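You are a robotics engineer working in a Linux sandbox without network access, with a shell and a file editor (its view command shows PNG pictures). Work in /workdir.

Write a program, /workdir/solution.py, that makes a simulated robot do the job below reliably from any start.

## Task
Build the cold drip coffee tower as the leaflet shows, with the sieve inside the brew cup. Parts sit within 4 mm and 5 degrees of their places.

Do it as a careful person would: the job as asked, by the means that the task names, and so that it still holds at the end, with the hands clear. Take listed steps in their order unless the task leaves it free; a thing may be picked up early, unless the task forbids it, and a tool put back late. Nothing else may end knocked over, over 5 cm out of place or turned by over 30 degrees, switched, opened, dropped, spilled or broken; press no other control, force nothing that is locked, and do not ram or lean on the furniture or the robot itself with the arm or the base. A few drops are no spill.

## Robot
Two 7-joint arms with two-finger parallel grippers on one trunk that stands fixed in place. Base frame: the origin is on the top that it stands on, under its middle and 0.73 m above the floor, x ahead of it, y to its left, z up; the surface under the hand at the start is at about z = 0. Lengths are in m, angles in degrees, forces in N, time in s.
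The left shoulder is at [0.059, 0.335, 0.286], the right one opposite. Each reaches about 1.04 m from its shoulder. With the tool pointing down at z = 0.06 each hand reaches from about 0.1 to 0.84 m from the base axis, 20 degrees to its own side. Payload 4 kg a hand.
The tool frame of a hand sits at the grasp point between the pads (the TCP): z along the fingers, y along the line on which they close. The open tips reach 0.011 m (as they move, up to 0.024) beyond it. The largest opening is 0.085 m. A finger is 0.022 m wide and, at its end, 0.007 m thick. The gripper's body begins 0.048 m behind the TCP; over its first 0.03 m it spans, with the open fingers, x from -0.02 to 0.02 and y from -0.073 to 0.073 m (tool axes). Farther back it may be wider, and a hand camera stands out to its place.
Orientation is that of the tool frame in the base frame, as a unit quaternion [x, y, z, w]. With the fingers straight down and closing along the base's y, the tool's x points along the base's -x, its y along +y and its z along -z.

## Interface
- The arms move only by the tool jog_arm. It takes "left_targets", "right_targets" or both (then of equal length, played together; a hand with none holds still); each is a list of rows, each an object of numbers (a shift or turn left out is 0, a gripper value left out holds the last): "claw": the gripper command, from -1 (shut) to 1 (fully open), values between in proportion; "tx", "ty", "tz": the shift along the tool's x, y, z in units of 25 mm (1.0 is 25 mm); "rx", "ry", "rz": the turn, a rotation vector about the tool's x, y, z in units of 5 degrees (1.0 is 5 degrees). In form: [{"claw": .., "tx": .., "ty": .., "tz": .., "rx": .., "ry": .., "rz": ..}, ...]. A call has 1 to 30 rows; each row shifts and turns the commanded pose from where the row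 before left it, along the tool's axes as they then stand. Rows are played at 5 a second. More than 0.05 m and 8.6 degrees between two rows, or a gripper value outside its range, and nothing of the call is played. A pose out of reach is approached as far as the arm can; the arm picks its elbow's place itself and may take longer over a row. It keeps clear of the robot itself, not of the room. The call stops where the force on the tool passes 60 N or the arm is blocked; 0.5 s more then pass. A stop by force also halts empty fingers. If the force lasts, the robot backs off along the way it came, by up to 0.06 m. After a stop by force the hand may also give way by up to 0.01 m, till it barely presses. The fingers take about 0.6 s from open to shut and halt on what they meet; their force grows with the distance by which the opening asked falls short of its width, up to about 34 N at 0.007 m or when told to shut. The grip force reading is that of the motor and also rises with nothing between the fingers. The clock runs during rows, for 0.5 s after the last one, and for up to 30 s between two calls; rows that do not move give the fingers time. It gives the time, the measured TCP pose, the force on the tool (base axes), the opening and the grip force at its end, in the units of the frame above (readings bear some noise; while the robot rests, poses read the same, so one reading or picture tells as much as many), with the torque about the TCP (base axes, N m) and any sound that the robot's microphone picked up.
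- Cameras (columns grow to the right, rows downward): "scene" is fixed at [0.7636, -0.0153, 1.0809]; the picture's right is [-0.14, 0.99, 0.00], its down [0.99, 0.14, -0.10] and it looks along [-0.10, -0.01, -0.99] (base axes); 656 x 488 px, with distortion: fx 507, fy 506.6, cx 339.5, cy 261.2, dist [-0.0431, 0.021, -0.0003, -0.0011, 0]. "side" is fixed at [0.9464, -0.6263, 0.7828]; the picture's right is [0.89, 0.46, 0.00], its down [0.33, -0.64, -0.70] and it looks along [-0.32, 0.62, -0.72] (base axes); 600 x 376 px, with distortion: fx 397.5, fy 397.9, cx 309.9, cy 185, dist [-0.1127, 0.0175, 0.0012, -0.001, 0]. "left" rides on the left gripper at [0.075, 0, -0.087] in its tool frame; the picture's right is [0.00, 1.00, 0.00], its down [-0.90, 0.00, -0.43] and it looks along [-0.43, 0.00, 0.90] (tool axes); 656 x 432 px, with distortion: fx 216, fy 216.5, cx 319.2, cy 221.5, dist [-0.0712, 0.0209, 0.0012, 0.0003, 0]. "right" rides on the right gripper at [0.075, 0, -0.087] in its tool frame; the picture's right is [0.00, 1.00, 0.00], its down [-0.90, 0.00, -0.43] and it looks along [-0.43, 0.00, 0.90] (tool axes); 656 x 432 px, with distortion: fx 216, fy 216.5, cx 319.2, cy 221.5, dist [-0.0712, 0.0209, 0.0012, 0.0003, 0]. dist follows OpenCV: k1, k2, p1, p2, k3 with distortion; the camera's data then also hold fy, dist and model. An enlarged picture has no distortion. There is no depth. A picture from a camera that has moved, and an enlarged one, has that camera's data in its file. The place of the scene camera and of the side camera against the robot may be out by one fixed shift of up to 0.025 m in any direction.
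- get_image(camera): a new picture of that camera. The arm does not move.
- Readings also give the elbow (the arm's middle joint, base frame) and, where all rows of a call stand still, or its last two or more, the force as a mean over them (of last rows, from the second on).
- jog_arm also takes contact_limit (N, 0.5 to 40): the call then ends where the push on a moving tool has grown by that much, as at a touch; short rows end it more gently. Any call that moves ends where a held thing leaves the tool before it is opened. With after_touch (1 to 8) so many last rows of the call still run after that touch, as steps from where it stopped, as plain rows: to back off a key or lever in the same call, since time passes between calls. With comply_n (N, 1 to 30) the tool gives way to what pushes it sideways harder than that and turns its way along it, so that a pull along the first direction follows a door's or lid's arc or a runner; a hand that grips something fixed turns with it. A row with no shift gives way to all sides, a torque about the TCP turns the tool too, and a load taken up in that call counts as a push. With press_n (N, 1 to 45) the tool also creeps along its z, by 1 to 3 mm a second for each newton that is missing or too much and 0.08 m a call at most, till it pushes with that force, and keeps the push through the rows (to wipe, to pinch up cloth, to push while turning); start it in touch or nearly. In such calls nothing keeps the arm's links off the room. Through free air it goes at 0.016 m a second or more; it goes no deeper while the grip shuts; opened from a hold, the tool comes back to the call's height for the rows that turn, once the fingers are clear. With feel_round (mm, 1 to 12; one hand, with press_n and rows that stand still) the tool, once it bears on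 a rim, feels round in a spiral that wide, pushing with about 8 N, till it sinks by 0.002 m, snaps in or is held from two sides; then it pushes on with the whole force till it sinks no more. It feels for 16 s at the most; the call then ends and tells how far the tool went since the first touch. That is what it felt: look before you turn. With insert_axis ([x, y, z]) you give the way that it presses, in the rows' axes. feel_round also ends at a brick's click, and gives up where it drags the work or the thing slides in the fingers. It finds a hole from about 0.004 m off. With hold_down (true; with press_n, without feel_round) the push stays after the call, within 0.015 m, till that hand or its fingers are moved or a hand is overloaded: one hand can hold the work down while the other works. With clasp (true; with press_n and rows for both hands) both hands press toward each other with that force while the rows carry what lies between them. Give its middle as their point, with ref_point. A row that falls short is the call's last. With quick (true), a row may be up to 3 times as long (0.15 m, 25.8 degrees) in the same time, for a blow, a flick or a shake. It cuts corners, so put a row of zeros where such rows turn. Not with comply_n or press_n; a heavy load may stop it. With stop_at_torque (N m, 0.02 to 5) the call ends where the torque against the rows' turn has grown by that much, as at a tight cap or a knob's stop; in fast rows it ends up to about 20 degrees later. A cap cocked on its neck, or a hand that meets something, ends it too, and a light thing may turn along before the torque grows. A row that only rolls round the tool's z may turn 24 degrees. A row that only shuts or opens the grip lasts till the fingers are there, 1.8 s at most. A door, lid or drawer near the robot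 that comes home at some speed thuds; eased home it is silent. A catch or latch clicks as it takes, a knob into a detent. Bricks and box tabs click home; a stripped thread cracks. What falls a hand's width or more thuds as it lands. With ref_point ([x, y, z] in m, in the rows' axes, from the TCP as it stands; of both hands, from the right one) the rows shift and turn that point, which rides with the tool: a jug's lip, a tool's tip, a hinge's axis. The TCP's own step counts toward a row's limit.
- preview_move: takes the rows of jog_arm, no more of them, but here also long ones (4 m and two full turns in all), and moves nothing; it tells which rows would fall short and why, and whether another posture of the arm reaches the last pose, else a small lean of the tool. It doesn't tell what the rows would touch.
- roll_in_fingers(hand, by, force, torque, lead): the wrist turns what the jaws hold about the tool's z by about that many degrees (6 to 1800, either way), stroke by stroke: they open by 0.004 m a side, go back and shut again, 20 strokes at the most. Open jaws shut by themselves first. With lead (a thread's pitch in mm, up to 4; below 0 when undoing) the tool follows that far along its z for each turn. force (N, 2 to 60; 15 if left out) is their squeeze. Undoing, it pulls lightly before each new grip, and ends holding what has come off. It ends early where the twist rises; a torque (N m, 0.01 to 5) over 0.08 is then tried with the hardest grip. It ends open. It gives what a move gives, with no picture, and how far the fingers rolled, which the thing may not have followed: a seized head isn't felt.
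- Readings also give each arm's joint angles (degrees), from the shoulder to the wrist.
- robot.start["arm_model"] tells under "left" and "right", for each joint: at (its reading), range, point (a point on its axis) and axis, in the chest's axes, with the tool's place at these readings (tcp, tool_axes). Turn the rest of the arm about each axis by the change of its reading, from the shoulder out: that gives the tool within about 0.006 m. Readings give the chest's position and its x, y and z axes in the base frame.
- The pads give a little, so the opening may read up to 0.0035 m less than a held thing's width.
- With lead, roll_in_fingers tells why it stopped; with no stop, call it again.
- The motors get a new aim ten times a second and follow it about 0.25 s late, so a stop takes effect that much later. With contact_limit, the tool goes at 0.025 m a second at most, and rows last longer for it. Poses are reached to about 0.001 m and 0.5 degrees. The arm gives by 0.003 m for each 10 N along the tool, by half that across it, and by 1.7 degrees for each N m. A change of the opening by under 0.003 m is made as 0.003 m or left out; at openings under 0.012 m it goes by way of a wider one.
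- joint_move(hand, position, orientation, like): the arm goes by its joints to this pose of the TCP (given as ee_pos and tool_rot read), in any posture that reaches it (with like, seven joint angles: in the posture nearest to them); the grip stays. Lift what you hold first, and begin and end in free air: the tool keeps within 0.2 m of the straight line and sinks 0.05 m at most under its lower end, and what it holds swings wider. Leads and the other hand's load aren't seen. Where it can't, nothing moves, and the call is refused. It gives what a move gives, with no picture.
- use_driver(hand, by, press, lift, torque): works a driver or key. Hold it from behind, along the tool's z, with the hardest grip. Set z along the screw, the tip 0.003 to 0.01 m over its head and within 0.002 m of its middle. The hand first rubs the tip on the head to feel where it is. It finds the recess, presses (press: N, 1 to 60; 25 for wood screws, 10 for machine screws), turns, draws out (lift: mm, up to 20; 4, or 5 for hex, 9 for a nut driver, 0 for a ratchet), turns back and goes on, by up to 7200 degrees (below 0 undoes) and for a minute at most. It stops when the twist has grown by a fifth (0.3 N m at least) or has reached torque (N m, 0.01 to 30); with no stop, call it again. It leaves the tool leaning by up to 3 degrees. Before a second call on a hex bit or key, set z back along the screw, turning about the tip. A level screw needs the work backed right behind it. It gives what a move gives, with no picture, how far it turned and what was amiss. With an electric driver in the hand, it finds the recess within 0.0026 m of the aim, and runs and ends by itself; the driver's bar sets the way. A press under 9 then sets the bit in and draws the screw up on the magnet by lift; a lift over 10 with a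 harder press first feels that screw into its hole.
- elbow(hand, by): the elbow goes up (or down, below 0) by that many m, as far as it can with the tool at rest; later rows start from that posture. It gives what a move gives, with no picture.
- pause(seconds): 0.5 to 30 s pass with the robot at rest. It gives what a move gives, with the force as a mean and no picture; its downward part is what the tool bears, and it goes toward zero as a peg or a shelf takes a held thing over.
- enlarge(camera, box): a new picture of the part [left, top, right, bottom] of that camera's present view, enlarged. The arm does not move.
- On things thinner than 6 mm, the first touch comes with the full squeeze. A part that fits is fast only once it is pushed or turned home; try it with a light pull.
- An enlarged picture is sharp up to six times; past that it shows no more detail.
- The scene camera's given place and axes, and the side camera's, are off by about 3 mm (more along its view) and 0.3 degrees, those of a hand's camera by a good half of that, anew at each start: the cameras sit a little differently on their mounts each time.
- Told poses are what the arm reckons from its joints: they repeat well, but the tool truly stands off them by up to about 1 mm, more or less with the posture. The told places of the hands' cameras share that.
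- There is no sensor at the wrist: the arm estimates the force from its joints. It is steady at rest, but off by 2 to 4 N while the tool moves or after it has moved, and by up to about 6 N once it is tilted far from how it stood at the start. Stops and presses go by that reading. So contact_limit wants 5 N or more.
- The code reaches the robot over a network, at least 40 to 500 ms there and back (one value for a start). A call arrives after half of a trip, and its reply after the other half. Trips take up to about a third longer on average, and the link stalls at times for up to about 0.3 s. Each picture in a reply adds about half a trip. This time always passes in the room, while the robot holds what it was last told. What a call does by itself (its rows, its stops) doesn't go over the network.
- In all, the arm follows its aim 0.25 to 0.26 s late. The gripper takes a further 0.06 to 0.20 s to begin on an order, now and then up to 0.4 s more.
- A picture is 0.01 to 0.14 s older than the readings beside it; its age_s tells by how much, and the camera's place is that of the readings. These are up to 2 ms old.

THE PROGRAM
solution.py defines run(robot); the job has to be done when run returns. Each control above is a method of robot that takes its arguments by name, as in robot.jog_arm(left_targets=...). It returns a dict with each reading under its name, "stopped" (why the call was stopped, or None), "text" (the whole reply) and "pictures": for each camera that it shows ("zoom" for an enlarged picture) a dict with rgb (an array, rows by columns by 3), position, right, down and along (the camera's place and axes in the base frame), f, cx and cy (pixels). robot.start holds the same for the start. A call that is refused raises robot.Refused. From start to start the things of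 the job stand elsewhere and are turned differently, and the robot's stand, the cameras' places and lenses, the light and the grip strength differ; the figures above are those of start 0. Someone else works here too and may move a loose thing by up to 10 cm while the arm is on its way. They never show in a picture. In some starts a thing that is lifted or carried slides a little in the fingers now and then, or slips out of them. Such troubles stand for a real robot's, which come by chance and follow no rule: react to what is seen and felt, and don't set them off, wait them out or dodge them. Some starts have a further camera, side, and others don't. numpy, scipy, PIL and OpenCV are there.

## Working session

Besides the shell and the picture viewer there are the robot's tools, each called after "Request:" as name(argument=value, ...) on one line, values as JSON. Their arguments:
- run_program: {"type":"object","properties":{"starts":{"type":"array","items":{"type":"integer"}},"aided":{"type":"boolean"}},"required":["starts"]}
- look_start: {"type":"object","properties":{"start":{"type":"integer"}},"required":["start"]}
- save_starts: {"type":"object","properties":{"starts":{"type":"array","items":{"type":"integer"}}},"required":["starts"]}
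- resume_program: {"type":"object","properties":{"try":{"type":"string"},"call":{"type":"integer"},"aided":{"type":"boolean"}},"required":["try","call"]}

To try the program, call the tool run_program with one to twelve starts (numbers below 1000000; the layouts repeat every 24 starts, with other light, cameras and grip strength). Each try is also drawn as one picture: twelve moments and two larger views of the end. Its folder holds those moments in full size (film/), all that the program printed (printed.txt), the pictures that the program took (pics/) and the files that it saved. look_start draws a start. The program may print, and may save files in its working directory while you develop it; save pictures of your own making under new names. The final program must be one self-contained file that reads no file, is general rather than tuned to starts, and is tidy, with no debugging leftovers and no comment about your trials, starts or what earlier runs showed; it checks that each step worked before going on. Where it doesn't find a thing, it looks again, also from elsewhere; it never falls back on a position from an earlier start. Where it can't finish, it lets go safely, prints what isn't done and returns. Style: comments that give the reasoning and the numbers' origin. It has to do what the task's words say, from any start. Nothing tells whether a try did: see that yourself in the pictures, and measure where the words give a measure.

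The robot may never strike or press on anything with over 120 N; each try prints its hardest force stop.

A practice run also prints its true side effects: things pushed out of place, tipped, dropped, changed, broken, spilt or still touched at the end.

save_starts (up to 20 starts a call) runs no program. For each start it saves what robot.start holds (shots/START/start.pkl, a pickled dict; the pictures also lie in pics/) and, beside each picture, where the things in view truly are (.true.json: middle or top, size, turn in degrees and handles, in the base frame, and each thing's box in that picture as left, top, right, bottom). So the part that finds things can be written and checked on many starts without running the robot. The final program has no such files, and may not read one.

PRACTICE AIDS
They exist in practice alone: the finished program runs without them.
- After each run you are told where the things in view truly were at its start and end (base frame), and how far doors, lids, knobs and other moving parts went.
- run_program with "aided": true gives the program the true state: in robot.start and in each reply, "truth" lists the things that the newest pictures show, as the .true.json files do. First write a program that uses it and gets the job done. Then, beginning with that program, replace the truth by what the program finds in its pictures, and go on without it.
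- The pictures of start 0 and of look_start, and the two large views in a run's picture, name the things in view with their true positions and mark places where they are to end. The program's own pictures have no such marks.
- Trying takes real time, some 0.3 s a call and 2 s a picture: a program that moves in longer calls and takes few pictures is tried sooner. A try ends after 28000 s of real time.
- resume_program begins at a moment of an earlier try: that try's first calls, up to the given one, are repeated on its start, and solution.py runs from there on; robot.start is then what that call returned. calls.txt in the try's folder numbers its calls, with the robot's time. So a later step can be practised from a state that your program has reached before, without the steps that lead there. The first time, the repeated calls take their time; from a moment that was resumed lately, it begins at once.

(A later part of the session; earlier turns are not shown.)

```bash
cd /workdir && cat src/c_vision.py
```

```text
# ---------------------------------------------------------------- seeing

DIRECTIONS = 8  # an edge's direction is told in steps of 22.5 degrees
MAT = 8 * MM  # about the level of the mat's top; the hands' cameras measure it
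COLOURS = ("dark", "light", "grey", "brass", "blue", "black")


class Camera:
    """What is learnt about one camera: how it sits off its told place, and the mat's colour in it."""

    def __init__(self, robot, name):
        self.robot, self.name, self.lens = robot, name, robot.start["pictures"][name]
        self.size = np.array(self.lens["rgb"].shape[1::-1])
        self.error = np.zeros(6)  # shift and turn in the camera's own axes
        self.offset = np.zeros(3)  # shift in the base axes
        self.mat = None

    def look(self, eye, points=None, hands=()):
        """A view from the told pose eye that frames the points, or the whole picture."""
        low, high = np.zeros(2), self.size
        if points is not None:
            q = eye.shifted(self.offset).local(points)
            rays = np.clip(q[:, :2] / np.maximum(q[:, 2:], 0.02), -2, 2)
            square = dot(rays, rays)[:, None]
            k1, k2 = self.lens.get("dist", (0, 0))[:2]
            pixels = rays * (1 + k1 * square + k2 * square ** 2) * self.lens["f"] + (self.lens["cx"], self.lens["cy"])
            low, high = np.clip(pixels.min(0), 0, self.size), np.clip(pixels.max(0), 0, self.size)
            # Past six times there is no more detail, and a square frame keeps the scale moderate.
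            half = np.minimum(max(np.max(high - low), self.size[0] / 6), self.size) / 2
            middle = np.clip((low + high) / 2, half, self.size - half)
            low, high = middle - half, middle + half
        box = [int(value) for value in (*low, *high)]
        picture = self.robot.enlarge(camera=self.name, box=box)["pictures"]["zoom"]
        # A hand camera's told place is off the arm's by a shift that does not turn with the hand, so the arm's is used.
        return View(dict(picture, position=eye.p), self, hands)


class View:
    """An enlarged picture, which has no distortion, with the hands that may stand in front of things in it."""

    def __init__(self, picture, camera, hands=()):
        self.camera, self.hands = camera, list(hands)
        self.told = camera_pose(picture)
        self.shift = np.zeros(3)  # what this one picture is off by
        self.f, self.centre = picture["f"], np.array([picture["cx"], picture["cy"]])
        self.rgb = np.asarray(picture["rgb"], np.float32) / 255
        self.size = np.array(self.rgb.shape[1::-1])
        # The root evens out the contrast between the dark and the bright parts.
        self.tone = cv2.GaussianBlur(np.sqrt(self.rgb + 0.01), (0, 0), 0.8)
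        self.layers_at = {}

    @property
    def pose(self):
        error = self.camera.error
        return (self.told * Pose(error[:3], turn(error[3:]))).shifted(self.camera.offset + self.shift)

    def project(self, points):
        q = self.pose.local(points)
        return q[..., :2] / np.maximum(q[..., 2:], 1e-3) * self.f + self.centre

    def slopes(self, points, about):
        """Pixels that each point moves for a shift along each base axis and a turn about that point: N x 2 x 6."""
        pose = self.pose
        q = pose.local(points)
        depth = np.maximum(q[:, 2], 1e-3)[:, None, None]
        shifts = self.f / depth * (pose.R.T[None, :2] - q[:, :2, None] / depth * pose.R[:, 2])
        return np.concatenate([shifts, np.cross((points - about)[:, None], shifts)], 2)

    def scale(self, point):
        """Pixels per metre at that point."""
        return self.f / np.maximum(self.pose.local(point)[..., 2], 0.03)

    def on_level(self, pixels, z):
        """Where the rays through these pixels meet the level z."""
        pose = self.pose
        rays = np.c_[(pixels - self.centre) / self.f, np.ones(len(pixels))] @ pose.R.T
        return pose.p + rays * ((z - pose.p[2]) / np.minimum(rays[:, 2], -1e-3))[:, None]

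    def frames(self, points):
        pixels = self.project(points)
        return np.all((pixels > 3) & (pixels < self.size - 4), -1)

    def shows(self, points, blockers=()):
        return self.frames(points) & in_sight(points, self.pose.p, list(blockers) + self.hands)

    def marks(self, things, others, spacing):
        """Points and tangents along the visible edges of the things, so many pixels apart, or less on thin ones."""
        points, tangents = [], []
        for thing in things:
            step = min(spacing / self.scale(thing.middle), thing.shape.radius / 4)
            own = thing.shape.edges(thing.pose.local(self.pose.p), step)
            points.append(thing.pose.at(own[0]))
            tangents.append(own[1] @ thing.pose.R.T)
        points, tangents = np.concatenate(points), np.concatenate(tangents)
        seen = self.shows(points, list(things) + list(others))
        return points[seen], tangents[seen]

    def normals(self, points, tangents):
        along = unit(np.einsum("nij,nj->ni", self.slopes(points, points)[..., :3], tangents))
        return along[:, ::-1] * (1, -1)

    def layers(self, shrink):
        """Maps from 0 to 1, made so many times smaller: one for each edge direction, then one for each colour."""
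        if shrink not in self.layers_at:
            tone, rgb = (cv2.resize(image, None, fx=1 / shrink, fy=1 / shrink, interpolation=cv2.INTER_AREA)
                         for image in (self.tone, self.rgb))
            gx, gy = (cv2.Sobel(tone, cv2.CV_32F, *order) / 8 for order in ((1, 0), (0, 1)))
            c, s = (gx * gx - gy * gy).mean(2), 2 * (gx * gy).mean(2)
            power = np.hypot(c, s) + 1e-12
            strength = power / (power + (0.006 + 3 * np.median(power) ** 0.5) ** 2)
            maps = []
            for twice in np.arange(DIRECTIONS) * 2 * np.pi / DIRECTIONS:
                facing = np.maximum((c * np.cos(twice) + s * np.sin(twice)) / power, 0)
                maps.append(cv2.GaussianBlur((strength * facing ** 2).astype(np.float32), (0, 0), 0.7))
            # A blank border takes the points that a shift moves out of the picture.
            maps = np.stack(maps + colour_maps(rgb, self.camera.mat))
            self.layers_at[shrink] = np.pad(maps, ((0, 0), (1, 1), (1, 1)))
        return self.layers_at[shrink]

    def nearest_edges(self, pixels, normals, reach):
        """How many normals' lengths away the best edge within reach lies, and how clear it is, from 0 to 1."""
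        if len(pixels) == 0:
            return np.zeros(0), np.zeros(0)
        offsets = np.arange(-reach - 1, reach + 1.01, 0.5)
        line = pixels[:, None] + offsets[None, :, None] * normals[:, None]
        across = 0
        for side in (-1.2, 0, 1.2):
            at = (line + side * normals[:, None, ::-1] * (1, -1)).astype(np.float32)
            across = across + cv2.remap(self.tone, at[..., 0], at[..., 1], cv2.INTER_LINEAR,
                                        borderMode=cv2.BORDER_REPLICATE) / 3
        slope = np.sqrt(((across[:, 2:] - across[:, :-2]) ** 2).mean(2))
        before, here, after = slope[:, :-2], slope[:, 1:-1], slope[:, 2:]
        grain = 0.004 + 2 * np.percentile(slope, 10)
        clear = here ** 2 / (here ** 2 + grain ** 2) * ((here > before) & (here >= after))
        best = np.argmax(clear * np.sqrt(here) * np.exp(-(offsets[2:-2] / reach) ** 2 * 1.5), 1)
        pick = np.arange(len(pixels)), best
        bend = np.minimum(before[pick] - 2 * here[pick] + after[pick], -1e-9)
        return offsets[2:-2][best] + np.clip(0.25 * (before[pick] - after[pick]) / bend, -0.25, 0.25), clear[pick]

    def misses(self, points, tangents, about, reach):
        """For edge points: the steps to the real edge, their slopes for a twist, and a weight that spares outliers.

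        A step is a pixel, or 0.3 mm where that is more: no size here is known more closely.
        """
        normals = self.normals(points, tangents)
        step = np.maximum(self.scale(points) * 0.3 * MM, 1)[:, None]
        miss, clear = self.nearest_edges(self.project(points), normals * step, reach)
        slopes = np.einsum("ni,nij->nj", normals / step, self.slopes(points, about))
        return miss, slopes, clear * np.maximum(1 - (miss / reach) ** 2, 0) ** 2


def in_sight(points, eye, blockers):
    seen = np.ones(len(points), bool)
    for blocker in blockers:
        seen[seen] = ~blocker.blocks(points[seen], eye)
    return seen


def camera_pose(picture):
    axes = np.stack([picture[key] for key in ("right", "down", "along")], 1)
    return Pose(picture["position"], Rotation.from_matrix(axes).as_matrix())


def tints(rgb):
    """Log ratios of red and of blue to green, and log brightness: the first two hardly change with the light's strength."""
    logs = np.log(rgb + 0.03)
    return logs[..., 0] - logs[..., 1], logs[..., 2] - logs[..., 1], logs.max(-1)


def find_mat(view):
    """The mat's colour, and points all over it. It is the one large, pale green thing within the arms' reach."""
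    rgb = cv2.GaussianBlur(view.rgb, (0, 0), 1.5)
    points = view.on_level(np.argwhere(np.ones(rgb.shape[:2]))[:, ::-1], MAT).reshape(rgb.shape)
    red, blue, bright = tints(rgb)
    # A warm or cold light trades red for blue and leaves their sum alone: -0.16 on the mat, 0 on grey. Wood is redder.
    green = (red + blue < -0.08) & (red < 0.05) & (blue < 0) & (bright > np.log(0.25))
    green &= (np.abs(points[..., 0] - 0.6) < 0.35) & (np.abs(points[..., 1]) < 0.75)
    green = cv2.morphologyEx(green.astype(np.uint8), cv2.MORPH_OPEN, np.ones((3, 3)))
    count, labels, stats, _ = cv2.connectedComponentsWithStats(green)
    if count < 2:
        raise Trouble("the mat is not in sight")
    areas = stats[1:, cv2.CC_STAT_AREA]
    mat = np.isin(labels, 1 + np.flatnonzero(areas > 0.15 * areas.max()))
    return np.median(rgb[mat], 0), points[mat]


def colour_maps(rgb, mat):
    """How much each pixel looks like each of COLOURS, taken against the mat so that cast and exposure drop out."""
    def above(value, limit, width):
        return np.clip((value - limit) / width + 0.5, 0, 1)

    red, blue, bright = (here - there for here, there in zip(tints(cv2.GaussianBlur(rgb, (0, 0), 0.6)), tints(mat)))
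    # Measured (warm, pink): steel and china (-0.04, 0.16), light wood (0.3 to 0.8, 0.05), dark wood (0.1 to 0.6, 0.25).
    warm, pink = red - blue, red + blue
    dim = above(-bright, 0.45, 0.4)
    light = above(warm, 0.17, 0.12) * above(-pink, -0.17, 0.08)
    grey = above(pink, 0.08, 0.06) * above(-np.abs(warm + 0.03), -0.13, 0.1) * above(bright, -0.9, 0.3)
    maps = dict(dark=np.maximum(above(pink, 0.16, 0.06) * above(warm, 0.04, 0.08), above(warm, 0.1, 0.12) * dim),
                light=light, grey=grey, brass=np.maximum(light, grey), blue=above(-warm, 0.17, 0.16), black=dim)
    return [maps[name].astype(np.float32) for name in COLOURS]


class Template:
    """What things at about these poses look like in one view, to be scored at many twists."""

    def __init__(self, view, things, others, blur, coloured=False):
        about = things[0].middle
        shrink = max(1.0, round(2 * blur * view.scale(about)) / 2)
        self.layers = view.layers(shrink)
        points, tangents = view.marks(things, others, 3 * shrink)
        normals = view.normals(points, tangents)
        self.layer = np.round(np.arctan2(normals[:, 1], normals[:, 0]) / np.pi * DIRECTIONS).astype(int) % DIRECTIONS
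        self.count, self.weights = len(points), np.zeros(0)
        if coloured:
            spots, colours, self.weights = self.paint(view, things, others)
            points, self.layer = np.r_[points, spots], np.r_[self.layer, DIRECTIONS + colours]
        # The points as (column, row, 1) times their depth, which a small twist changes in proportion.
        lens = np.r_[np.c_[np.eye(2) * view.f, view.centre + 0.5 + shrink] / shrink, [UP]] @ view.pose.R.T
        self.points = (lens @ (points - view.pose.p).T).astype(np.float32)
        self.slopes = np.concatenate(np.broadcast_arrays(lens[:, None], np.cross(points - about, lens[:, None])), 2)

    @staticmethod
    def paint(view, things, others):
        """The first thing's visible spots of colour, their colours' numbers, and weights that average them."""
        thing = things[0]
        spots = thing.pose.at(np.concatenate([r * around(10) + UP * z for _, r, z in thing.shape.paint]))
        colours = np.repeat([COLOURS.index(colour) for colour, _, _ in thing.shape.paint], 10)
        seen = view.shows(spots, [*things, *others])
        spots, colours, weights = spots[seen], colours[seen], np.full(seen.sum(), 1 / max(seen.sum(), 1))
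        if thing.shape is RESERVOIR and seen.any():
            # Its glass is full of false edges; but nothing else is blue, so blue just outside it speaks against a pose.
            halo = thing.surroundings(9 * MM)[::3]
            rays = halo[:, None] + unit(view.pose.p - halo)[:, None] * np.arange(-100, 100, 5)[:, None] * MM
            halo = halo[thing.gap(rays).min(1) > 4 * MM]
            against = np.full(len(halo), -2 / max(len(halo), 1))
            return np.r_[spots, halo], np.r_[colours, [colours[0]] * len(halo)].astype(int), np.r_[weights, against]
        return spots, colours, weights

    def shares(self, twists):
        """For each twist, from 0 to 1: the share of the edges that are there, and how well the colours suit."""
        x, y, depth = self.points[:, None] + twists.astype(np.float32) @ np.swapaxes(self.slopes, 1, 2).astype(np.float32)
        height, width = self.layers.shape[1:]
        values = self.layers[self.layer, np.clip(y / depth, 0, height - 1).astype(np.int32),
                             np.clip(x / depth, 0, width - 1).astype(np.int32)]
        colours = np.maximum(values[:, self.count:] @ self.weights, 0) if len(self.weights) else np.ones(len(twists))
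        return values[:, :self.count].sum(1) / max(self.count, 12), 0.3 + 0.7 * colours

    def scores(self, twists):
        return np.concatenate([np.prod(self.shares(twists[first:first + 4000]), 0) for first in range(0, len(twists), 4000)])


def spans(shift, lean=(0, 0, 0), R=np.eye(3)):
    """Twists as columns: shifts (mm) along the axes of R and turns (degrees) about them, less those that are 0."""
    sizes = np.r_[np.multiply(shift, MM), np.multiply(lean, DEG)]
    return (np.kron(np.eye(2), R) * sizes)[:, sizes > 0]


def leeway(thing, shift, lean, spin=0):
    """Shifts along the base axes, leans across the thing's axis, and a spin about it if it has holes to show one."""
    return np.c_[spans(shift), spans((0, 0, 0), (lean, lean, spin if thing.shape.holes else 0), thing.pose.R)]


def lattice(free, step, size, most=np.inf):
    """Twists up to each column of free, spaced so that a thing of that size moves by step from one to the next."""
    lengths = norm(free[:3].T) + size * norm(free[3:].T)
    counts = np.minimum(np.round(lengths / step), most).astype(int)
    lines = [np.arange(-count, count + 1) * step / length for count, length in zip(counts, lengths)]
    return np.stack(np.meshgrid(*lines), -1).reshape(-1, len(lines)) @ free.T


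def peaks(views, things, others, free, coloured=False, count=1):
    """The things, moved together to each of the best few matches within free, sought from coarse to fine."""
    size = things[0].shape.bound

    def apart(twists):
        return norm(twists[:, :3]) + size * norm(twists[:, 3:])

    def rate(templates, twists):  # of equal matches the nearest wins
        return sum(template.scores(twists) * template.count ** 0.5 for template in templates) - 1e-3 * apart(twists)

    coarse = min(2.4 * MM, size / 18, apart(free.T).max() / 3)
    while np.prod(2 * np.round(apart(free.T) / coarse) + 1) > 30000:
        coarse *= 1.1
    twists = lattice(free, coarse, size)
    scores = rate([Template(view, things, others, coarse, coloured) for view in views], twists)
    for _ in range(count):
        best = twists[np.argmax(scores)]
        scores[apart(twists - best) < 3.5 * coarse] = -1
        found, blur = things, coarse
        while True:
            found = [thing.twisted(best, found[0].middle) for thing in found]
            if blur < 0.7 * MM:
                break
            blur *= 0.6
            templates = [Template(view, found, others, blur, coloured) for view in views]
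            best, steps = np.zeros(6), lattice(free, blur, size, 1)
            for _ in range(3):
                best = best + steps[np.argmax(rate(templates, best + steps))]
        yield found


def search(views, things, others, free):
    return next(peaks(views, things, others, free))


def spun(views, things, others):
    """The things, turned together about the first one's axis to where its three holes match best."""
    first = things[0]
    options = [[thing.twisted(np.r_[0, 0, 0, first.pose.axis * spin * DEG], first.middle) for thing in things]
               for spin in range(-60, 60, 2)]
    return max(options, key=lambda option: sum(Template(view, option, others, MM).scores(np.zeros((1, 6)))[0] for view in views))


def refine(views, things, others, free, reaches=(4, 3, 2, 2)):
    """The twist about the first thing's middle that lays the edges on those seen. free's columns are likely twists."""
    about = things[0].middle
    marks = [view.marks(things, others, 5) for view in views]
    amounts = np.zeros(free.shape[1])
    for reach in reaches:
        move = Pose(np.zeros(3)).twisted(free @ amounts, about)
        normal, right = np.eye(len(amounts)), -amounts
        for view, (points, tangents) in zip(views, marks):
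            miss, slopes, weights = view.misses(move.at(points), tangents @ move.R.T, about, reach)
            weighted = (slopes @ free).T * discounted(weights)
            normal, right = normal + weighted @ slopes @ free, right + weighted @ miss
        amounts = amounts + np.linalg.solve(normal, right)
    return free @ amounts


def discounted(weights):
    """Points along one outline err together, so a view counts as 30 independent points of 0.5 px at the most."""
    return weights * min(1, 30 / max(weights.sum(), 1)) / 0.5 ** 2


def agreement(views, things, others):
    """The share of the visible edges that are found where they should be."""
    found = np.concatenate([view.misses(*view.marks(things, others, 5), things[0].middle, 2.5)[2] for view in views])
    return found.sum() / max(len(found), 25)


def locate(views, thing, others, coarse, fine, coloured=False, count=3, trust=0.04):
    """The thing as it fits the views best, sought within coarse and then fitted within fine, and its agreement.

    Unless another pose agrees better by more than trust, it is taken to be about where it was expected.
    """
    fits = []
    for start, in [[thing], *peaks(views, [thing], others, coarse, coloured, count)]:
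        found = start.twisted(refine(views, [start], others, fine), start.middle)
        fits.append((found, agreement(views, [found], others)))
    return max(fits, key=lambda fit: fit[1] + trust * (fit is fits[0]))


def right_way_round(views, thing, others):
    """The lying thing, or the same end for end: its long body fits either way, so its brass tip has to tell."""
    def evidence(one):
        r, z = one.shape.tip
        spots = one.pose.at(np.concatenate([r * around(12) + UP * (z + along * MM) for along in (-2, 0, 2)]))
        total = 0
        for view in views:
            column, row = view.project(spots[view.shows(spots, [one, *others])]).round().astype(int).T + 1
            # Gleams leave about 0.7 of a real tip yellow, and a hidden one counts neither way.
            total += np.sum(view.layers(1.0)[DIRECTIONS + COLOURS.index("light"), row, column] - 0.4)
        return total

    return max(thing, thing.reversed(), key=evidence) if thing.shape.tip else thing


def calibrate(views, thing, free):
    """Fits a hand camera's error, and the thing's pose, to views of it from several sides.

    The camera is told to within about 2.5 mm and 0.2 degrees, and the arm adds some tenths of a mm at each posture.
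    """
    camera, about = views[0].camera, thing.middle
    mount, wobble = np.diag([2.5 * MM] * 3 + [0.2 * DEG] * 3), 0.4 * MM
    count = free.shape[1]
    amounts = np.zeros(count + 6 + 3 * len(views))
    for step, reach in enumerate((2, 5, 3, 2, 2)):
        now = thing.twisted(free @ amounts[:count], about)
        normal, right = np.eye(len(amounts)), -amounts
        for index, view in enumerate(views):
            own = slice(count + 6 + 3 * index, count + 9 + 3 * index)
            view.shift = wobble * amounts[own]
            points, tangents = view.marks([now], (), 5)
            miss, slopes, weights = view.misses(points, tangents, about, reach)
            eye, shift = view.pose, slopes[:, :3]
            if step == 0:  # too far out as yet to tell which edge is which, so the match as a whole leads
                miss = shift @ (search([view], [now], (), spans((10, 10, 0)))[0].middle - now.middle)
                weights = np.ones(len(miss))
            rows = np.zeros((len(miss), len(amounts)))
            rows[:, :count] = slopes @ free
            rows[:, count:count + 6] = -np.c_[shift @ eye.R, np.cross(points - eye.p, shift) @ eye.R] @ mount
            rows[:, own] = -shift * wobble
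            weighted = rows.T * discounted(weights)
            normal, right = normal + weighted @ rows, right + weighted @ miss
        amounts = amounts + np.linalg.solve(normal, right)
        camera.error = mount @ amounts[count:count + 6]
    return thing.twisted(free @ amounts[:count], about)
```

```bash
cd /workdir && cat src/e_table.py src/f_plan.py
```

```text
# ---------------------------------------------------------------- what is where

KIT = [RING] * 2 + [RESERVOIR, CARAFE, CUP, DISH, LID, SIEVE] + [LONG_POST] * 3 + [SHORT_POST] * 3 + [ROD]
TILE = 120 * MM  # a part looks much the same anywhere within a square this wide
FALLEN = (0, 90, 180, 78, 102, 54, 25)  # the tilts at which a part is sought that does not stand, the likeliest first
SURE, LIKELY = 0.45, 0.3  # likeness at which a part counts as found anywhere, and where it is expected


def likeness(views, thing, others):
    colours = [Template(view, [thing], others, MM, True).shares(np.zeros((1, 6)))[1][0] for view in views]
    return agreement(views, [thing], others) * np.mean(colours)


def tiles(low, high):
    """The middles of the squares that cover a level rectangle."""
    counts = np.ceil((high - low)[:2] / TILE).astype(int)
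    lines = [(a + b) / 2 + TILE * (np.arange(count) - (count - 1) / 2) for a, b, count in zip(low, high, counts)]
    return [np.array([x, y, low[2]]) for x in lines[0] for y in lines[1]]


def best_view(views, point):
    return min(views, key=lambda view: np.max(np.abs(view.project(point) / view.size - 0.5)))


class Table:
    """The tower as far as it is built, the loose parts, and what they are laid out on."""

    def __init__(self):
        self.seated = {}  # for each step that is done, its part; 0 is the base
        self.loose, self.fixtures = [], []
        self.mirages = []  # finds that a closer look has not borne out
        self.lost = {}  # for a shape, where a part of it was last seen
        self.first_view, self.first_parts = None, []  # the scene as it was laid out
        self.changes = None  # which of its pixels may now show a lost part
        self.stand = None
        self.level = MAT
        self.back = 0.0  # the x behind which the leaflet may stand
        self.foot = None  # the middle of the base itself, which the play of the upper storeys does not move

    @property
    def tower(self):
        return list(self.seated.values())

    def begin(self, base):
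        self.seated, self.foot = {0: base}, base.middle
        # The leaflet's board stands behind the mat, 0.13 m or more from the base's middle.
        self.back, self.level = base.pose.p[0] - 0.13, base.pose.p[2]

    def things(self, *without):
        return [thing for thing in self.tower + self.loose + self.fixtures if thing not in without]

    def missing(self):
        shapes = list(KIT)
        for thing in self.tower[1:] + self.loose:
            shapes.remove(thing.shape)
        return shapes

    def lose(self, thing):
        self.seated = {step: part for step, part in self.seated.items() if part is not thing}
        self.loose = [part for part in self.loose if part is not thing]
        self.lost[thing.shape] = thing.middle

    def note_changes(self, view):
        """A lost part can only be where the scene looks different than at first, or where it stood itself."""
        # In the blurred root of the brightness the grain stays under 0.02, and the glass of the carafe makes 0.04.
        exposure = np.median(self.first_view.tone / view.tone, (0, 1))
        difference = np.abs(cv2.GaussianBlur(view.tone * exposure - self.first_view.tone, (0, 0), 0.8)).max(2)
        self.changes = (difference > 0.03).astype(np.uint8)
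        for part in self.first_parts:
            if part.shape in self.missing() and not any(map(part.matches, self.loose)):
                cv2.fillConvexPoly(self.changes, cv2.convexHull(view.project(part.skin).astype(np.int32)), 1)

    def credit(self, thing, shifts=np.zeros((1, 3))):
        """How far a find at each of the shifts is to be believed, from 0 to 1: wood's edges look much like parts."""
        # A part is moved by 0.1 m at most, and one that falls seldom rolls much farther.
        away = norm((thing.middle + shifts - self.lost.get(thing.shape, thing.middle + shifts))[:, :2])
        credit = np.interp(away, (0.15, 0.3), (1, 0.7))
        if self.changes is not None:
            skin = thing.skin
            pixels = self.first_view.project(shifts[:, None] + skin[::len(skin) // 24]).round().astype(int)
            column, row = np.moveaxis(np.clip(pixels, 0, self.first_view.size - 1), -1, 0)
            credit *= np.interp(self.changes[row, column].mean(1), (0.2, 0.7), (0.3, 1))
        return credit

    def move_tower(self, found, slid):
        """Takes over the poses found for the tower's parts. Unless it has slid, they only tell how its top stands."""
        for thing, there in zip(self.tower, found):
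            thing.pose = there.pose
        if slid:
            self.foot = self.tower[0].middle

    def off_leaflet(self, points):
        """The distance from the leaflet's board, which leans back and is 0.27 m high."""
        return np.maximum((points[..., 0] - self.back + 0.5 * points[..., 2]) * 0.9, points[..., 2] - 0.28)

    def clearance(self, clouds, without=(), hand=None):
        """The least distance of each cloud of points from the things, the leaflet and another hand."""
        points = clouds.reshape(-1, 3)
        gaps = np.minimum(self.off_leaflet(points), Shape.BORDER)
        if hand:
            gaps = np.minimum(gaps, hand.gap(points))
        low, high = points.min(0), points.max(0)
        for thing in self.things(*without):
            first, last = thing.box(Shape.BORDER)
            if np.all(first < high) and np.all(last > low):
                near = np.flatnonzero((points[:, 2] < last[2]) & (points[:, 1] > first[1]) & (points[:, 1] < last[1]))
                gaps[near] = np.minimum(gaps[near], thing.gap(points[near]))
        return gaps.reshape(clouds.shape[:-1]).min(-1)

    def has_room(self, thing):
        """Whether the thing can be there, given what is known; a fit may be some millimetres out."""
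        skin = thing.skin
        others = self.things() if thing.shape is STAND else self.tower + self.loose  # a part may stand in a fixture
        if self.off_leaflet(thing.middle) < 0:  # which is full of pictures of the parts
            return False
        return all(np.mean(other.gap(skin) < 1 * MM) < 0.15 and other.gap(thing.middle) > -3 * MM
                   and norm(other.middle - thing.middle) > 15 * MM for other in others)

    def confirm(self, views, things):
        """Follows the things where they have shifted a little. Returns those that should be in sight and are not."""
        absent = []
        for thing in things:
            view, others = best_view(views, thing.middle), self.things(thing)
            if view.shows(thing.skin, others).mean() < 0.4 or view.frames(thing.skin).mean() < 0.9:
                continue
            found, _ = locate([view], thing, others, spans((7, 7, 0)), spans((2, 2, 1), (1, 1, 0)), True, 1)
            if likeness([view], found, others) < LIKELY:
                absent.append(thing)
            elif thing.upright:
                thing.pose = thing.pose.shifted((found.middle - thing.middle) * (1, 1, 0))
        return absent

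    def guesses(self, shape, views, places, tilt):
        """The best rough matches of the shape, tilted so far in any direction, in the tiles round the places."""
        blur = 3 * MM if tilt else 2.5 * MM
        shifts = lattice(spans((TILE / 2 / MM, TILE / 2 / MM, 0)), blur, 0)
        sway = np.sin(tilt) * max(shape.height / 2, shape.radius)
        axes = around(1 + int(sway * np.pi / blur / 1.4)) * np.sin(tilt) + UP * np.cos(tilt)
        found = []
        for place in places:
            view = best_view(views, place)
            spots = place + shifts[:, :3] + UP * shape.radius
            colours = view.layers(2.0)[[DIRECTIONS + COLOURS.index(colour) for colour, _, _ in shape.paint]].max(0)
            pixels = np.clip((view.project(spots) / 2).astype(int) + 1, 0, np.array(colours.shape[::-1]) - 1)
            if tilt and np.sum(in_sight(spots[colours[pixels[:, 1], pixels[:, 0]] > 0.5], view.pose.p, self.things())) < 5:
                continue
            for axis in axes:
                thing = Thing(shape, shape.resting(place, axis, self.level))
                credit = self.credit(thing, shifts[:, :3])
                near, credit = shifts[credit > LIKELY], credit[credit > LIKELY]
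                if len(near) == 0:
                    continue
                scores = Template(view, [thing], (), blur, True).scores(near) * credit
                for _ in range(3):
                    best = np.argmax(scores)
                    found.append((scores[best], Thing(shape, thing.pose.shifted(near[best, :3])), view))
                    scores[norm(near - near[best]) < 20 * MM] = 0
        return sorted(found, key=lambda guess: -guess[0])

    def fit(self, view, thing, tilt):
        """Fits a rough match closely. One picture hardly tells height or tilt, so what lies flat is kept on the mat."""
        others, shape = self.tower + self.loose, thing.shape
        if tilt == 90:
            coarse, fine = spans((4, 4, 0), (0, 0, 12)), spans((2, 2, 0), (0, 0, 4))
        elif tilt % 180:
            coarse, fine = leeway(thing, (4, 4, 0), 12), leeway(thing, (2, 2, 10), 4, 1)
        else:
            coarse, fine = spans((4, 4, 0)), leeway(thing, (2, 2, 10 if shape.holes else 2), 0, 1)
        thing, _ = locate([view], thing, others, coarse, fine, True, 1)
        if tilt % 180 and (turned := right_way_round([view], thing, others)) is not thing:
            thing, _ = locate([view], turned, others, coarse, fine, True, 1)
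        if shape.holes:
            thing, = spun([view], [thing], others)
            thing = thing.twisted(refine([view], [thing], others, fine), thing.middle)
        sunk = max(shape.resting(thing.middle, thing.pose.axis, self.level).p[2] - thing.pose.p[2], 0)
        sight = view.pose.p - thing.middle
        return Thing(shape, thing.pose.shifted(sight * sunk / sight[2]))

    def find(self, shape, views, places, tilts=(0,)):
        """The best match of the shape that is not a part known already, with its likeness."""
        best, best_likeness = None, 0
        for tilt in tilts:
            tried = []
            for _, thing, view in self.guesses(shape, views, places, tilt * DEG):
                if any(map(thing.matches, tried)) or not self.has_room(thing):
                    continue
                tried.append(thing)
                thing = self.fit(view, thing, tilt)
                value = likeness([view], thing, self.tower + self.loose) * self.credit(thing)[0]
                value *= 0.7 ** sum(map(thing.matches, self.mirages))
                if value > best_likeness and self.has_room(thing):
                    best, best_likeness = thing, value
                if len(tried) == 6:
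                    break
            if best_likeness > SURE + 0.15:
                break
        return best, best_likeness

    def gather(self, views, places, tilts=(0,)):
        """Looks for the missing parts, tilted as given. A ring cannot stand on its edge."""
        for shape in self.missing():
            thing, value = self.find(shape, views, places, [tilt for tilt in tilts if tilt <= 25 or not shape.holes])
            if value > (SURE if len(tilts) == 1 else LIKELY):
                self.loose.append(thing)

    def note_fixtures(self, views, places):
        """What each part is first seen standing in or on stays there when the part is taken."""
        def under(shapes):
            return [Thing(shapes[thing.shape], Pose(thing.pose.p).raised_to(self.level))
                    for thing in self.loose if thing.shape in shapes and thing.upright]

        self.fixtures = under({LONG_POST: RACK, SHORT_POST: PEG, ROD: BLOCK, RING: BARS})
        # The stand shows only where the reservoir is off it.
        stand, value = self.find(STAND, views, places)
        self.stand = stand if value > SURE else None
        self.fixtures += [self.stand] if self.stand else under({RESERVOIR: STAND})


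# ---------------------------------------------------------------- planning

HOVER = 90 * MM  # how far back along its axis the hand looks at a part, before a grip and after one
ARRIVAL = 30 * MM  # a part arrives this high over its mouth, in case it has slid down in the fingers


class Place:
    """Where a part goes: at an offset from the thing that bears it (figures in mm).

    entry: how far it travels from the mouth to its seat. drop: how far above the seat the fingers must let go.
    """

    def __init__(self, support, offset, entry, drop=0):
        self.support, self.offset = support, Pose(np.multiply(offset, MM))
        self.entry, self.drop = entry * MM, drop * MM
        self.release = (2 if drop else 4) * MM  # each finger opens by this much; less where there is no room

    @property
    def pose(self):
        return self.support.pose * self.offset


class Grasp:
    """The tool's pose in a part's frame, the width held, the room beside each open finger, and how poor a hold it is."""

    def __init__(self, pose, width, slack, cost):
        self.pose, self.width, self.slack, self.cost = pose, width, slack, cost


@functools.cache
def grasps(shape):
    """Every way to hold the shape across its axis, the best first. A ring is held by its rim, between two holes."""
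    found = []
    for rank, (width, z0, z1) in enumerate(shape.grips):
        end = fingertip(width)
        stretch = np.outer(np.arange(z0 + 0.25 * MM, z1, 0.5 * MM), UP)
        heights = z1 + np.r_[np.arange(12, -18, -1.5), np.arange(-18, (z0 - z1) / MM, -12)] * MM
        mounts = [Pose(np.zeros(3))]
        tilts = [0] + [sign * tilt for tilt in (8, 15, 22, 30, 45, 60, 75, 90, 105, 120) for sign in (1, -1)]
        if shape.holes:
            rim = Pose(around(6)[1] * (shape.radius - width / 2), turn(-30 * DEG * UP))
            mounts, tilts = [rim, rim * spins(2)[1]], [0]
        for tilt in tilts:
            R, options, kept = turn((0, tilt * DEG, 0)) @ DOWN, [], []
            # The pad's working face is 18 mm wide and reaches from 2 to 30 mm behind the tip; off draws it back.
            for height, off in itertools.product(heights, np.array((0, 4, 7, 10, 13) if abs(tilt) > 20 else (0,)) * MM):
                pose = Pose((np.sign(tilt) * off, 0, height) - R[:, 2] * (end - 15 * MM), R)
                x, _, z = pose.local(stretch).T
                contact = np.sum((np.abs(x) < 9 * MM) & (z < end - 2 * MM) & (z > end - 30 * MM)) * 0.5 * MM
                if contact >= 3.5 * MM and shape.gap((mounts[0] * pose).at(hand_skin(width + 6 * MM))).min() >= 2 * MM:
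                    options.append((abs(tilt) / 18 + 5 * (1 - contact / min(z1 - z0, 28 * MM)) + off / (10 * MM)
                                    + (z1 - height) / (60 * MM) + 3 * rank, pose))
            for cost, pose in sorted(options, key=lambda option: option[0]):
                if all(norm(pose.p - other) > (1 + min(abs(tilt) / 8, 3) + cost / 3 * bool(tilt)) * MM for other in kept):
                    kept.append(pose.p)
                    found += [Grasp(mount * pose, width, slack * MM, cost + extra)
                              for mount in mounts for slack, extra in ((8, 0), (4, 1.5))]
    return sorted(found, key=lambda grasp: grasp.cost)


class Planner:
    """Chooses hands, grasps and ways. Costs are in no unit: 1 is about as bad as a grasp tilted by 18 degrees."""

    def __init__(self, table, arms):
        self.table, self.arms = table, arms
        self.random = np.random.default_rng(0)
        self.whim = 0.0  # grows with each failure, so that the same choice is not made again

    def other(self, arm):
        return self.arms[1 - self.arms.index(arm)]

    def easiest(self, arm, tools, ways, skin, thing, ample, limit):
        """The cost and index of the best of the tool poses, each of which must also be good when shifted by the ways.

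        With no limit to the cost, a choice made earlier is being checked; it may then use up the margins that it left.
        """
        least, bearable, limit = (0, 1.25, np.inf) if limit is None else (1.5 * MM, 1, limit)
        ways = np.array([np.broadcast_to(way, tools.p.shape) for way in ways])
        strains = np.max([arm.strain(tools.shifted(way)) for way in ways], 0)
        costs = 3 * strains ** 2 + 0.1 * np.abs(arm.posture(tools)[3]) + self.whim * self.random.random(len(strains))
        order = np.argsort(costs)
        order = order[(strains[order] <= bearable) & (costs[order] < limit)]
        order = order[tools[order].at(skin)[..., 2].min(-1) > self.table.level + least + 1 * MM]
        if len(order):  # a sample of the points rules most of them out quickly
            order = order[self.table.clearance(tools[order].at(skin[::11]), [thing]) > least]
        best = None
        for index in order:
            if costs[index] >= limit - 0.1:
                break
            cloud = tools[index].at(skin)
            gap = self.table.clearance(cloud + ways[:, index, None], [thing]).min()
            cost = costs[index] + 3 * max(0, 1 - gap / ample) ** 2
            if gap > least and cost < limit:
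                limit, best = cost, index
        return (np.inf, None) if best is None else (limit, best)

    def taking(self, arm, thing, grasp, turns, limit=None):
        tools = thing.pose * turns * grasp.pose
        ways = [np.zeros(3), -tools.axis * HOVER / 2, -tools.axis * HOVER, UP * 60 * MM]
        return self.easiest(arm, tools, ways, hand_skin(grasp.width + 2 * grasp.slack), thing, 10 * MM, limit)

    def setting(self, arm, thing, held, width, place, limit=None):
        """The cost and the tool's pose for letting go there, with the tool at the pose held in the part's frame."""
        tools = place.pose.shifted(UP * place.drop) * spins(thing.shape.turns) * held
        ways = [np.zeros(3), -tools.axis * HOVER, UP * (place.entry - place.drop + ARRIVAL)]
        skin = np.r_[hand_skin(width), hand_skin(width + 2 * place.release)]
        cost, index = self.easiest(arm, tools, ways, skin, thing, 4 * MM, limit)
        return cost, None if index is None else tools[index]

    def choose(self, things, place):
        """The arm, the thing, the grasp and its turn that suit both the taking and the setting down; None if none do."""
        best, limit = None, np.inf
        turns = spins(things[0].shape.turns)
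        for grasp in grasps(things[0].shape):
            if grasp.cost > limit - 0.3:
                break
            for arm, thing in itertools.product(self.arms, things):
                cost = grasp.cost - 0.5 * arm.side * thing.middle[1] + 0.3 + self.whim * self.random.random()
                taking, index = self.taking(arm, thing, grasp, turns, limit - cost)
                if index is not None:
                    cost += taking
                    cost += self.setting(arm, thing, grasp.pose, grasp.width, place, limit - cost)[0]
                    if cost < limit:
                        limit, best = cost, (arm, thing, grasp, turns[index:index + 1])
        return best

    def route(self, arm, goal):
        """Poses to pass on the way to the goal: up, across and down, with a way round to a high end if need be."""
        start, skin, without, hand = arm.pose, arm.skin, [arm.load], self.other(arm).hand
        low, high = sorted((start, goal), key=lambda pose: pose.p[2])
        options = []
        for level in low.p[2] + np.arange(0, 0.36, 0.02):
            top = max(level, high.p[2])
            options.append([low.raised_to(level), high.raised_to(top)])
            if level < top - 0.03:
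                options += [[low.raised_to(level), via.raised_to(level), via, high] for via in high.shifted(0.17 * around(8))]
        if low is goal:
            options = [stops[::-1] for stops in options]
        # What slips out of a low hand falls less far, so height costs as well as length.
        costs = [norm(np.diff([pose.p for pose in (start, *stops, goal)], axis=0)).sum() + 0.03 * len(stops)
                 + 0.5 * min(pose.p[2] for pose in stops) for stops in options]
        bearable = max(1.3, arm.strain(start) + 0.05, arm.strain(goal) + 0.05)
        ample = 22 * MM if arm.load else 35 * MM
        best, limit = None, np.inf
        for index in np.argsort(costs):
            if costs[index] >= limit:
                break
            stops = options[index] + [goal]
            *across, down = [arm.line(a, b, 25 * MM) for a, b in zip(stops, stops[1:])]
            if max(arm.strain(leg).max() for leg in (*across, down)) > bearable:
                continue
            clouds = np.concatenate([leg.at(skin) for leg in across])
            gap = min(self.table.clearance(clouds, without, hand).min(), clouds[..., 2].min() - self.table.level)
            cost = costs[index] + 20 * max(0, ample - gap)
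            if gap > 4 * MM and cost < limit and self.table.clearance(down.at(skin), without).min() > 1 * MM:
                best, limit = stops, cost
        if best is None:
            raise Trouble(f"the {arm.name} arm has no clear way to {np.round(goal.p, 3)}")
        return best

    def vantage(self, arm, centre, eyes, costs):
        """The easiest tool pose that puts the camera at one of the eyes, each with a cost of its own, facing centre."""
        ahead, across = arm.mount.axis, arm.mount.R[:, 0]
        sights = [frame_on(ahead + aside * across).T for aside in (0, -0.5, 0.5)]
        rolls = spins(12).R
        R = np.array([frame_on(centre - eye) @ rolls @ sight for eye in eyes for sight in sights]).reshape(-1, 3, 3)
        tools = Pose(np.repeat(eyes, 36, 0) - R @ arm.mount.p, R)
        strains = arm.strain(tools)
        costs = (np.repeat(costs, 36) + 2 * strains ** 2 + 0.6 * angle(tools.axis, -UP) ** 2
                 + 0.15 * norm(turn_between(arm.pose.R, R)))
        for index in np.argsort(costs):
            cloud = tools[index].at(arm.skin)
            gap = self.table.clearance(cloud, [arm.load], self.other(arm).hand)
            if strains[index] < 1 and min(gap, cloud[:, 2].min() - self.table.level) > 45 * MM:
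                return tools[index]
        raise Trouble(f"the {arm.name} arm has no place to look from")

    @staticmethod
    def side_eyes(arm, centre):
        """Places on the arm's own side from which to look across at the centre, with the fingers well away from it."""
        return np.array([centre + 0.37 * (np.cos(rise) * around(1, arm.side * bearing)[0] + np.sin(rise) * UP)
                         for rise in np.array((20, 30, 42)) * DEG for bearing in np.arange(45, 136, 15) * DEG])

    def watch_pose(self, arm, place):
        """Where the other hand sees the held part and what bears it, along the closing line, about which a part swings."""
        watcher, thing = self.other(arm), arm.load
        mouth = place.pose.p + UP * place.entry
        seated = Thing(thing.shape, thing.pose.shifted(place.pose.p - thing.pose.p))
        points = np.r_[seated.skin, thing.skin]
        eyes = self.side_eyes(watcher, mouth)
        seen = np.array([in_sight(points, eye, [*self.table.things(thing), arm.hand]).mean() for eye in eyes])
        along = np.abs(unit(eyes - mouth) @ arm.pose.R[:, 1])
        costs = 3 * (1 - seen) + 2 * (1 - along) + 2 * self.whim * self.random.random(len(eyes))
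        return self.vantage(watcher, (mouth + thing.middle) / 2, eyes, costs)
```

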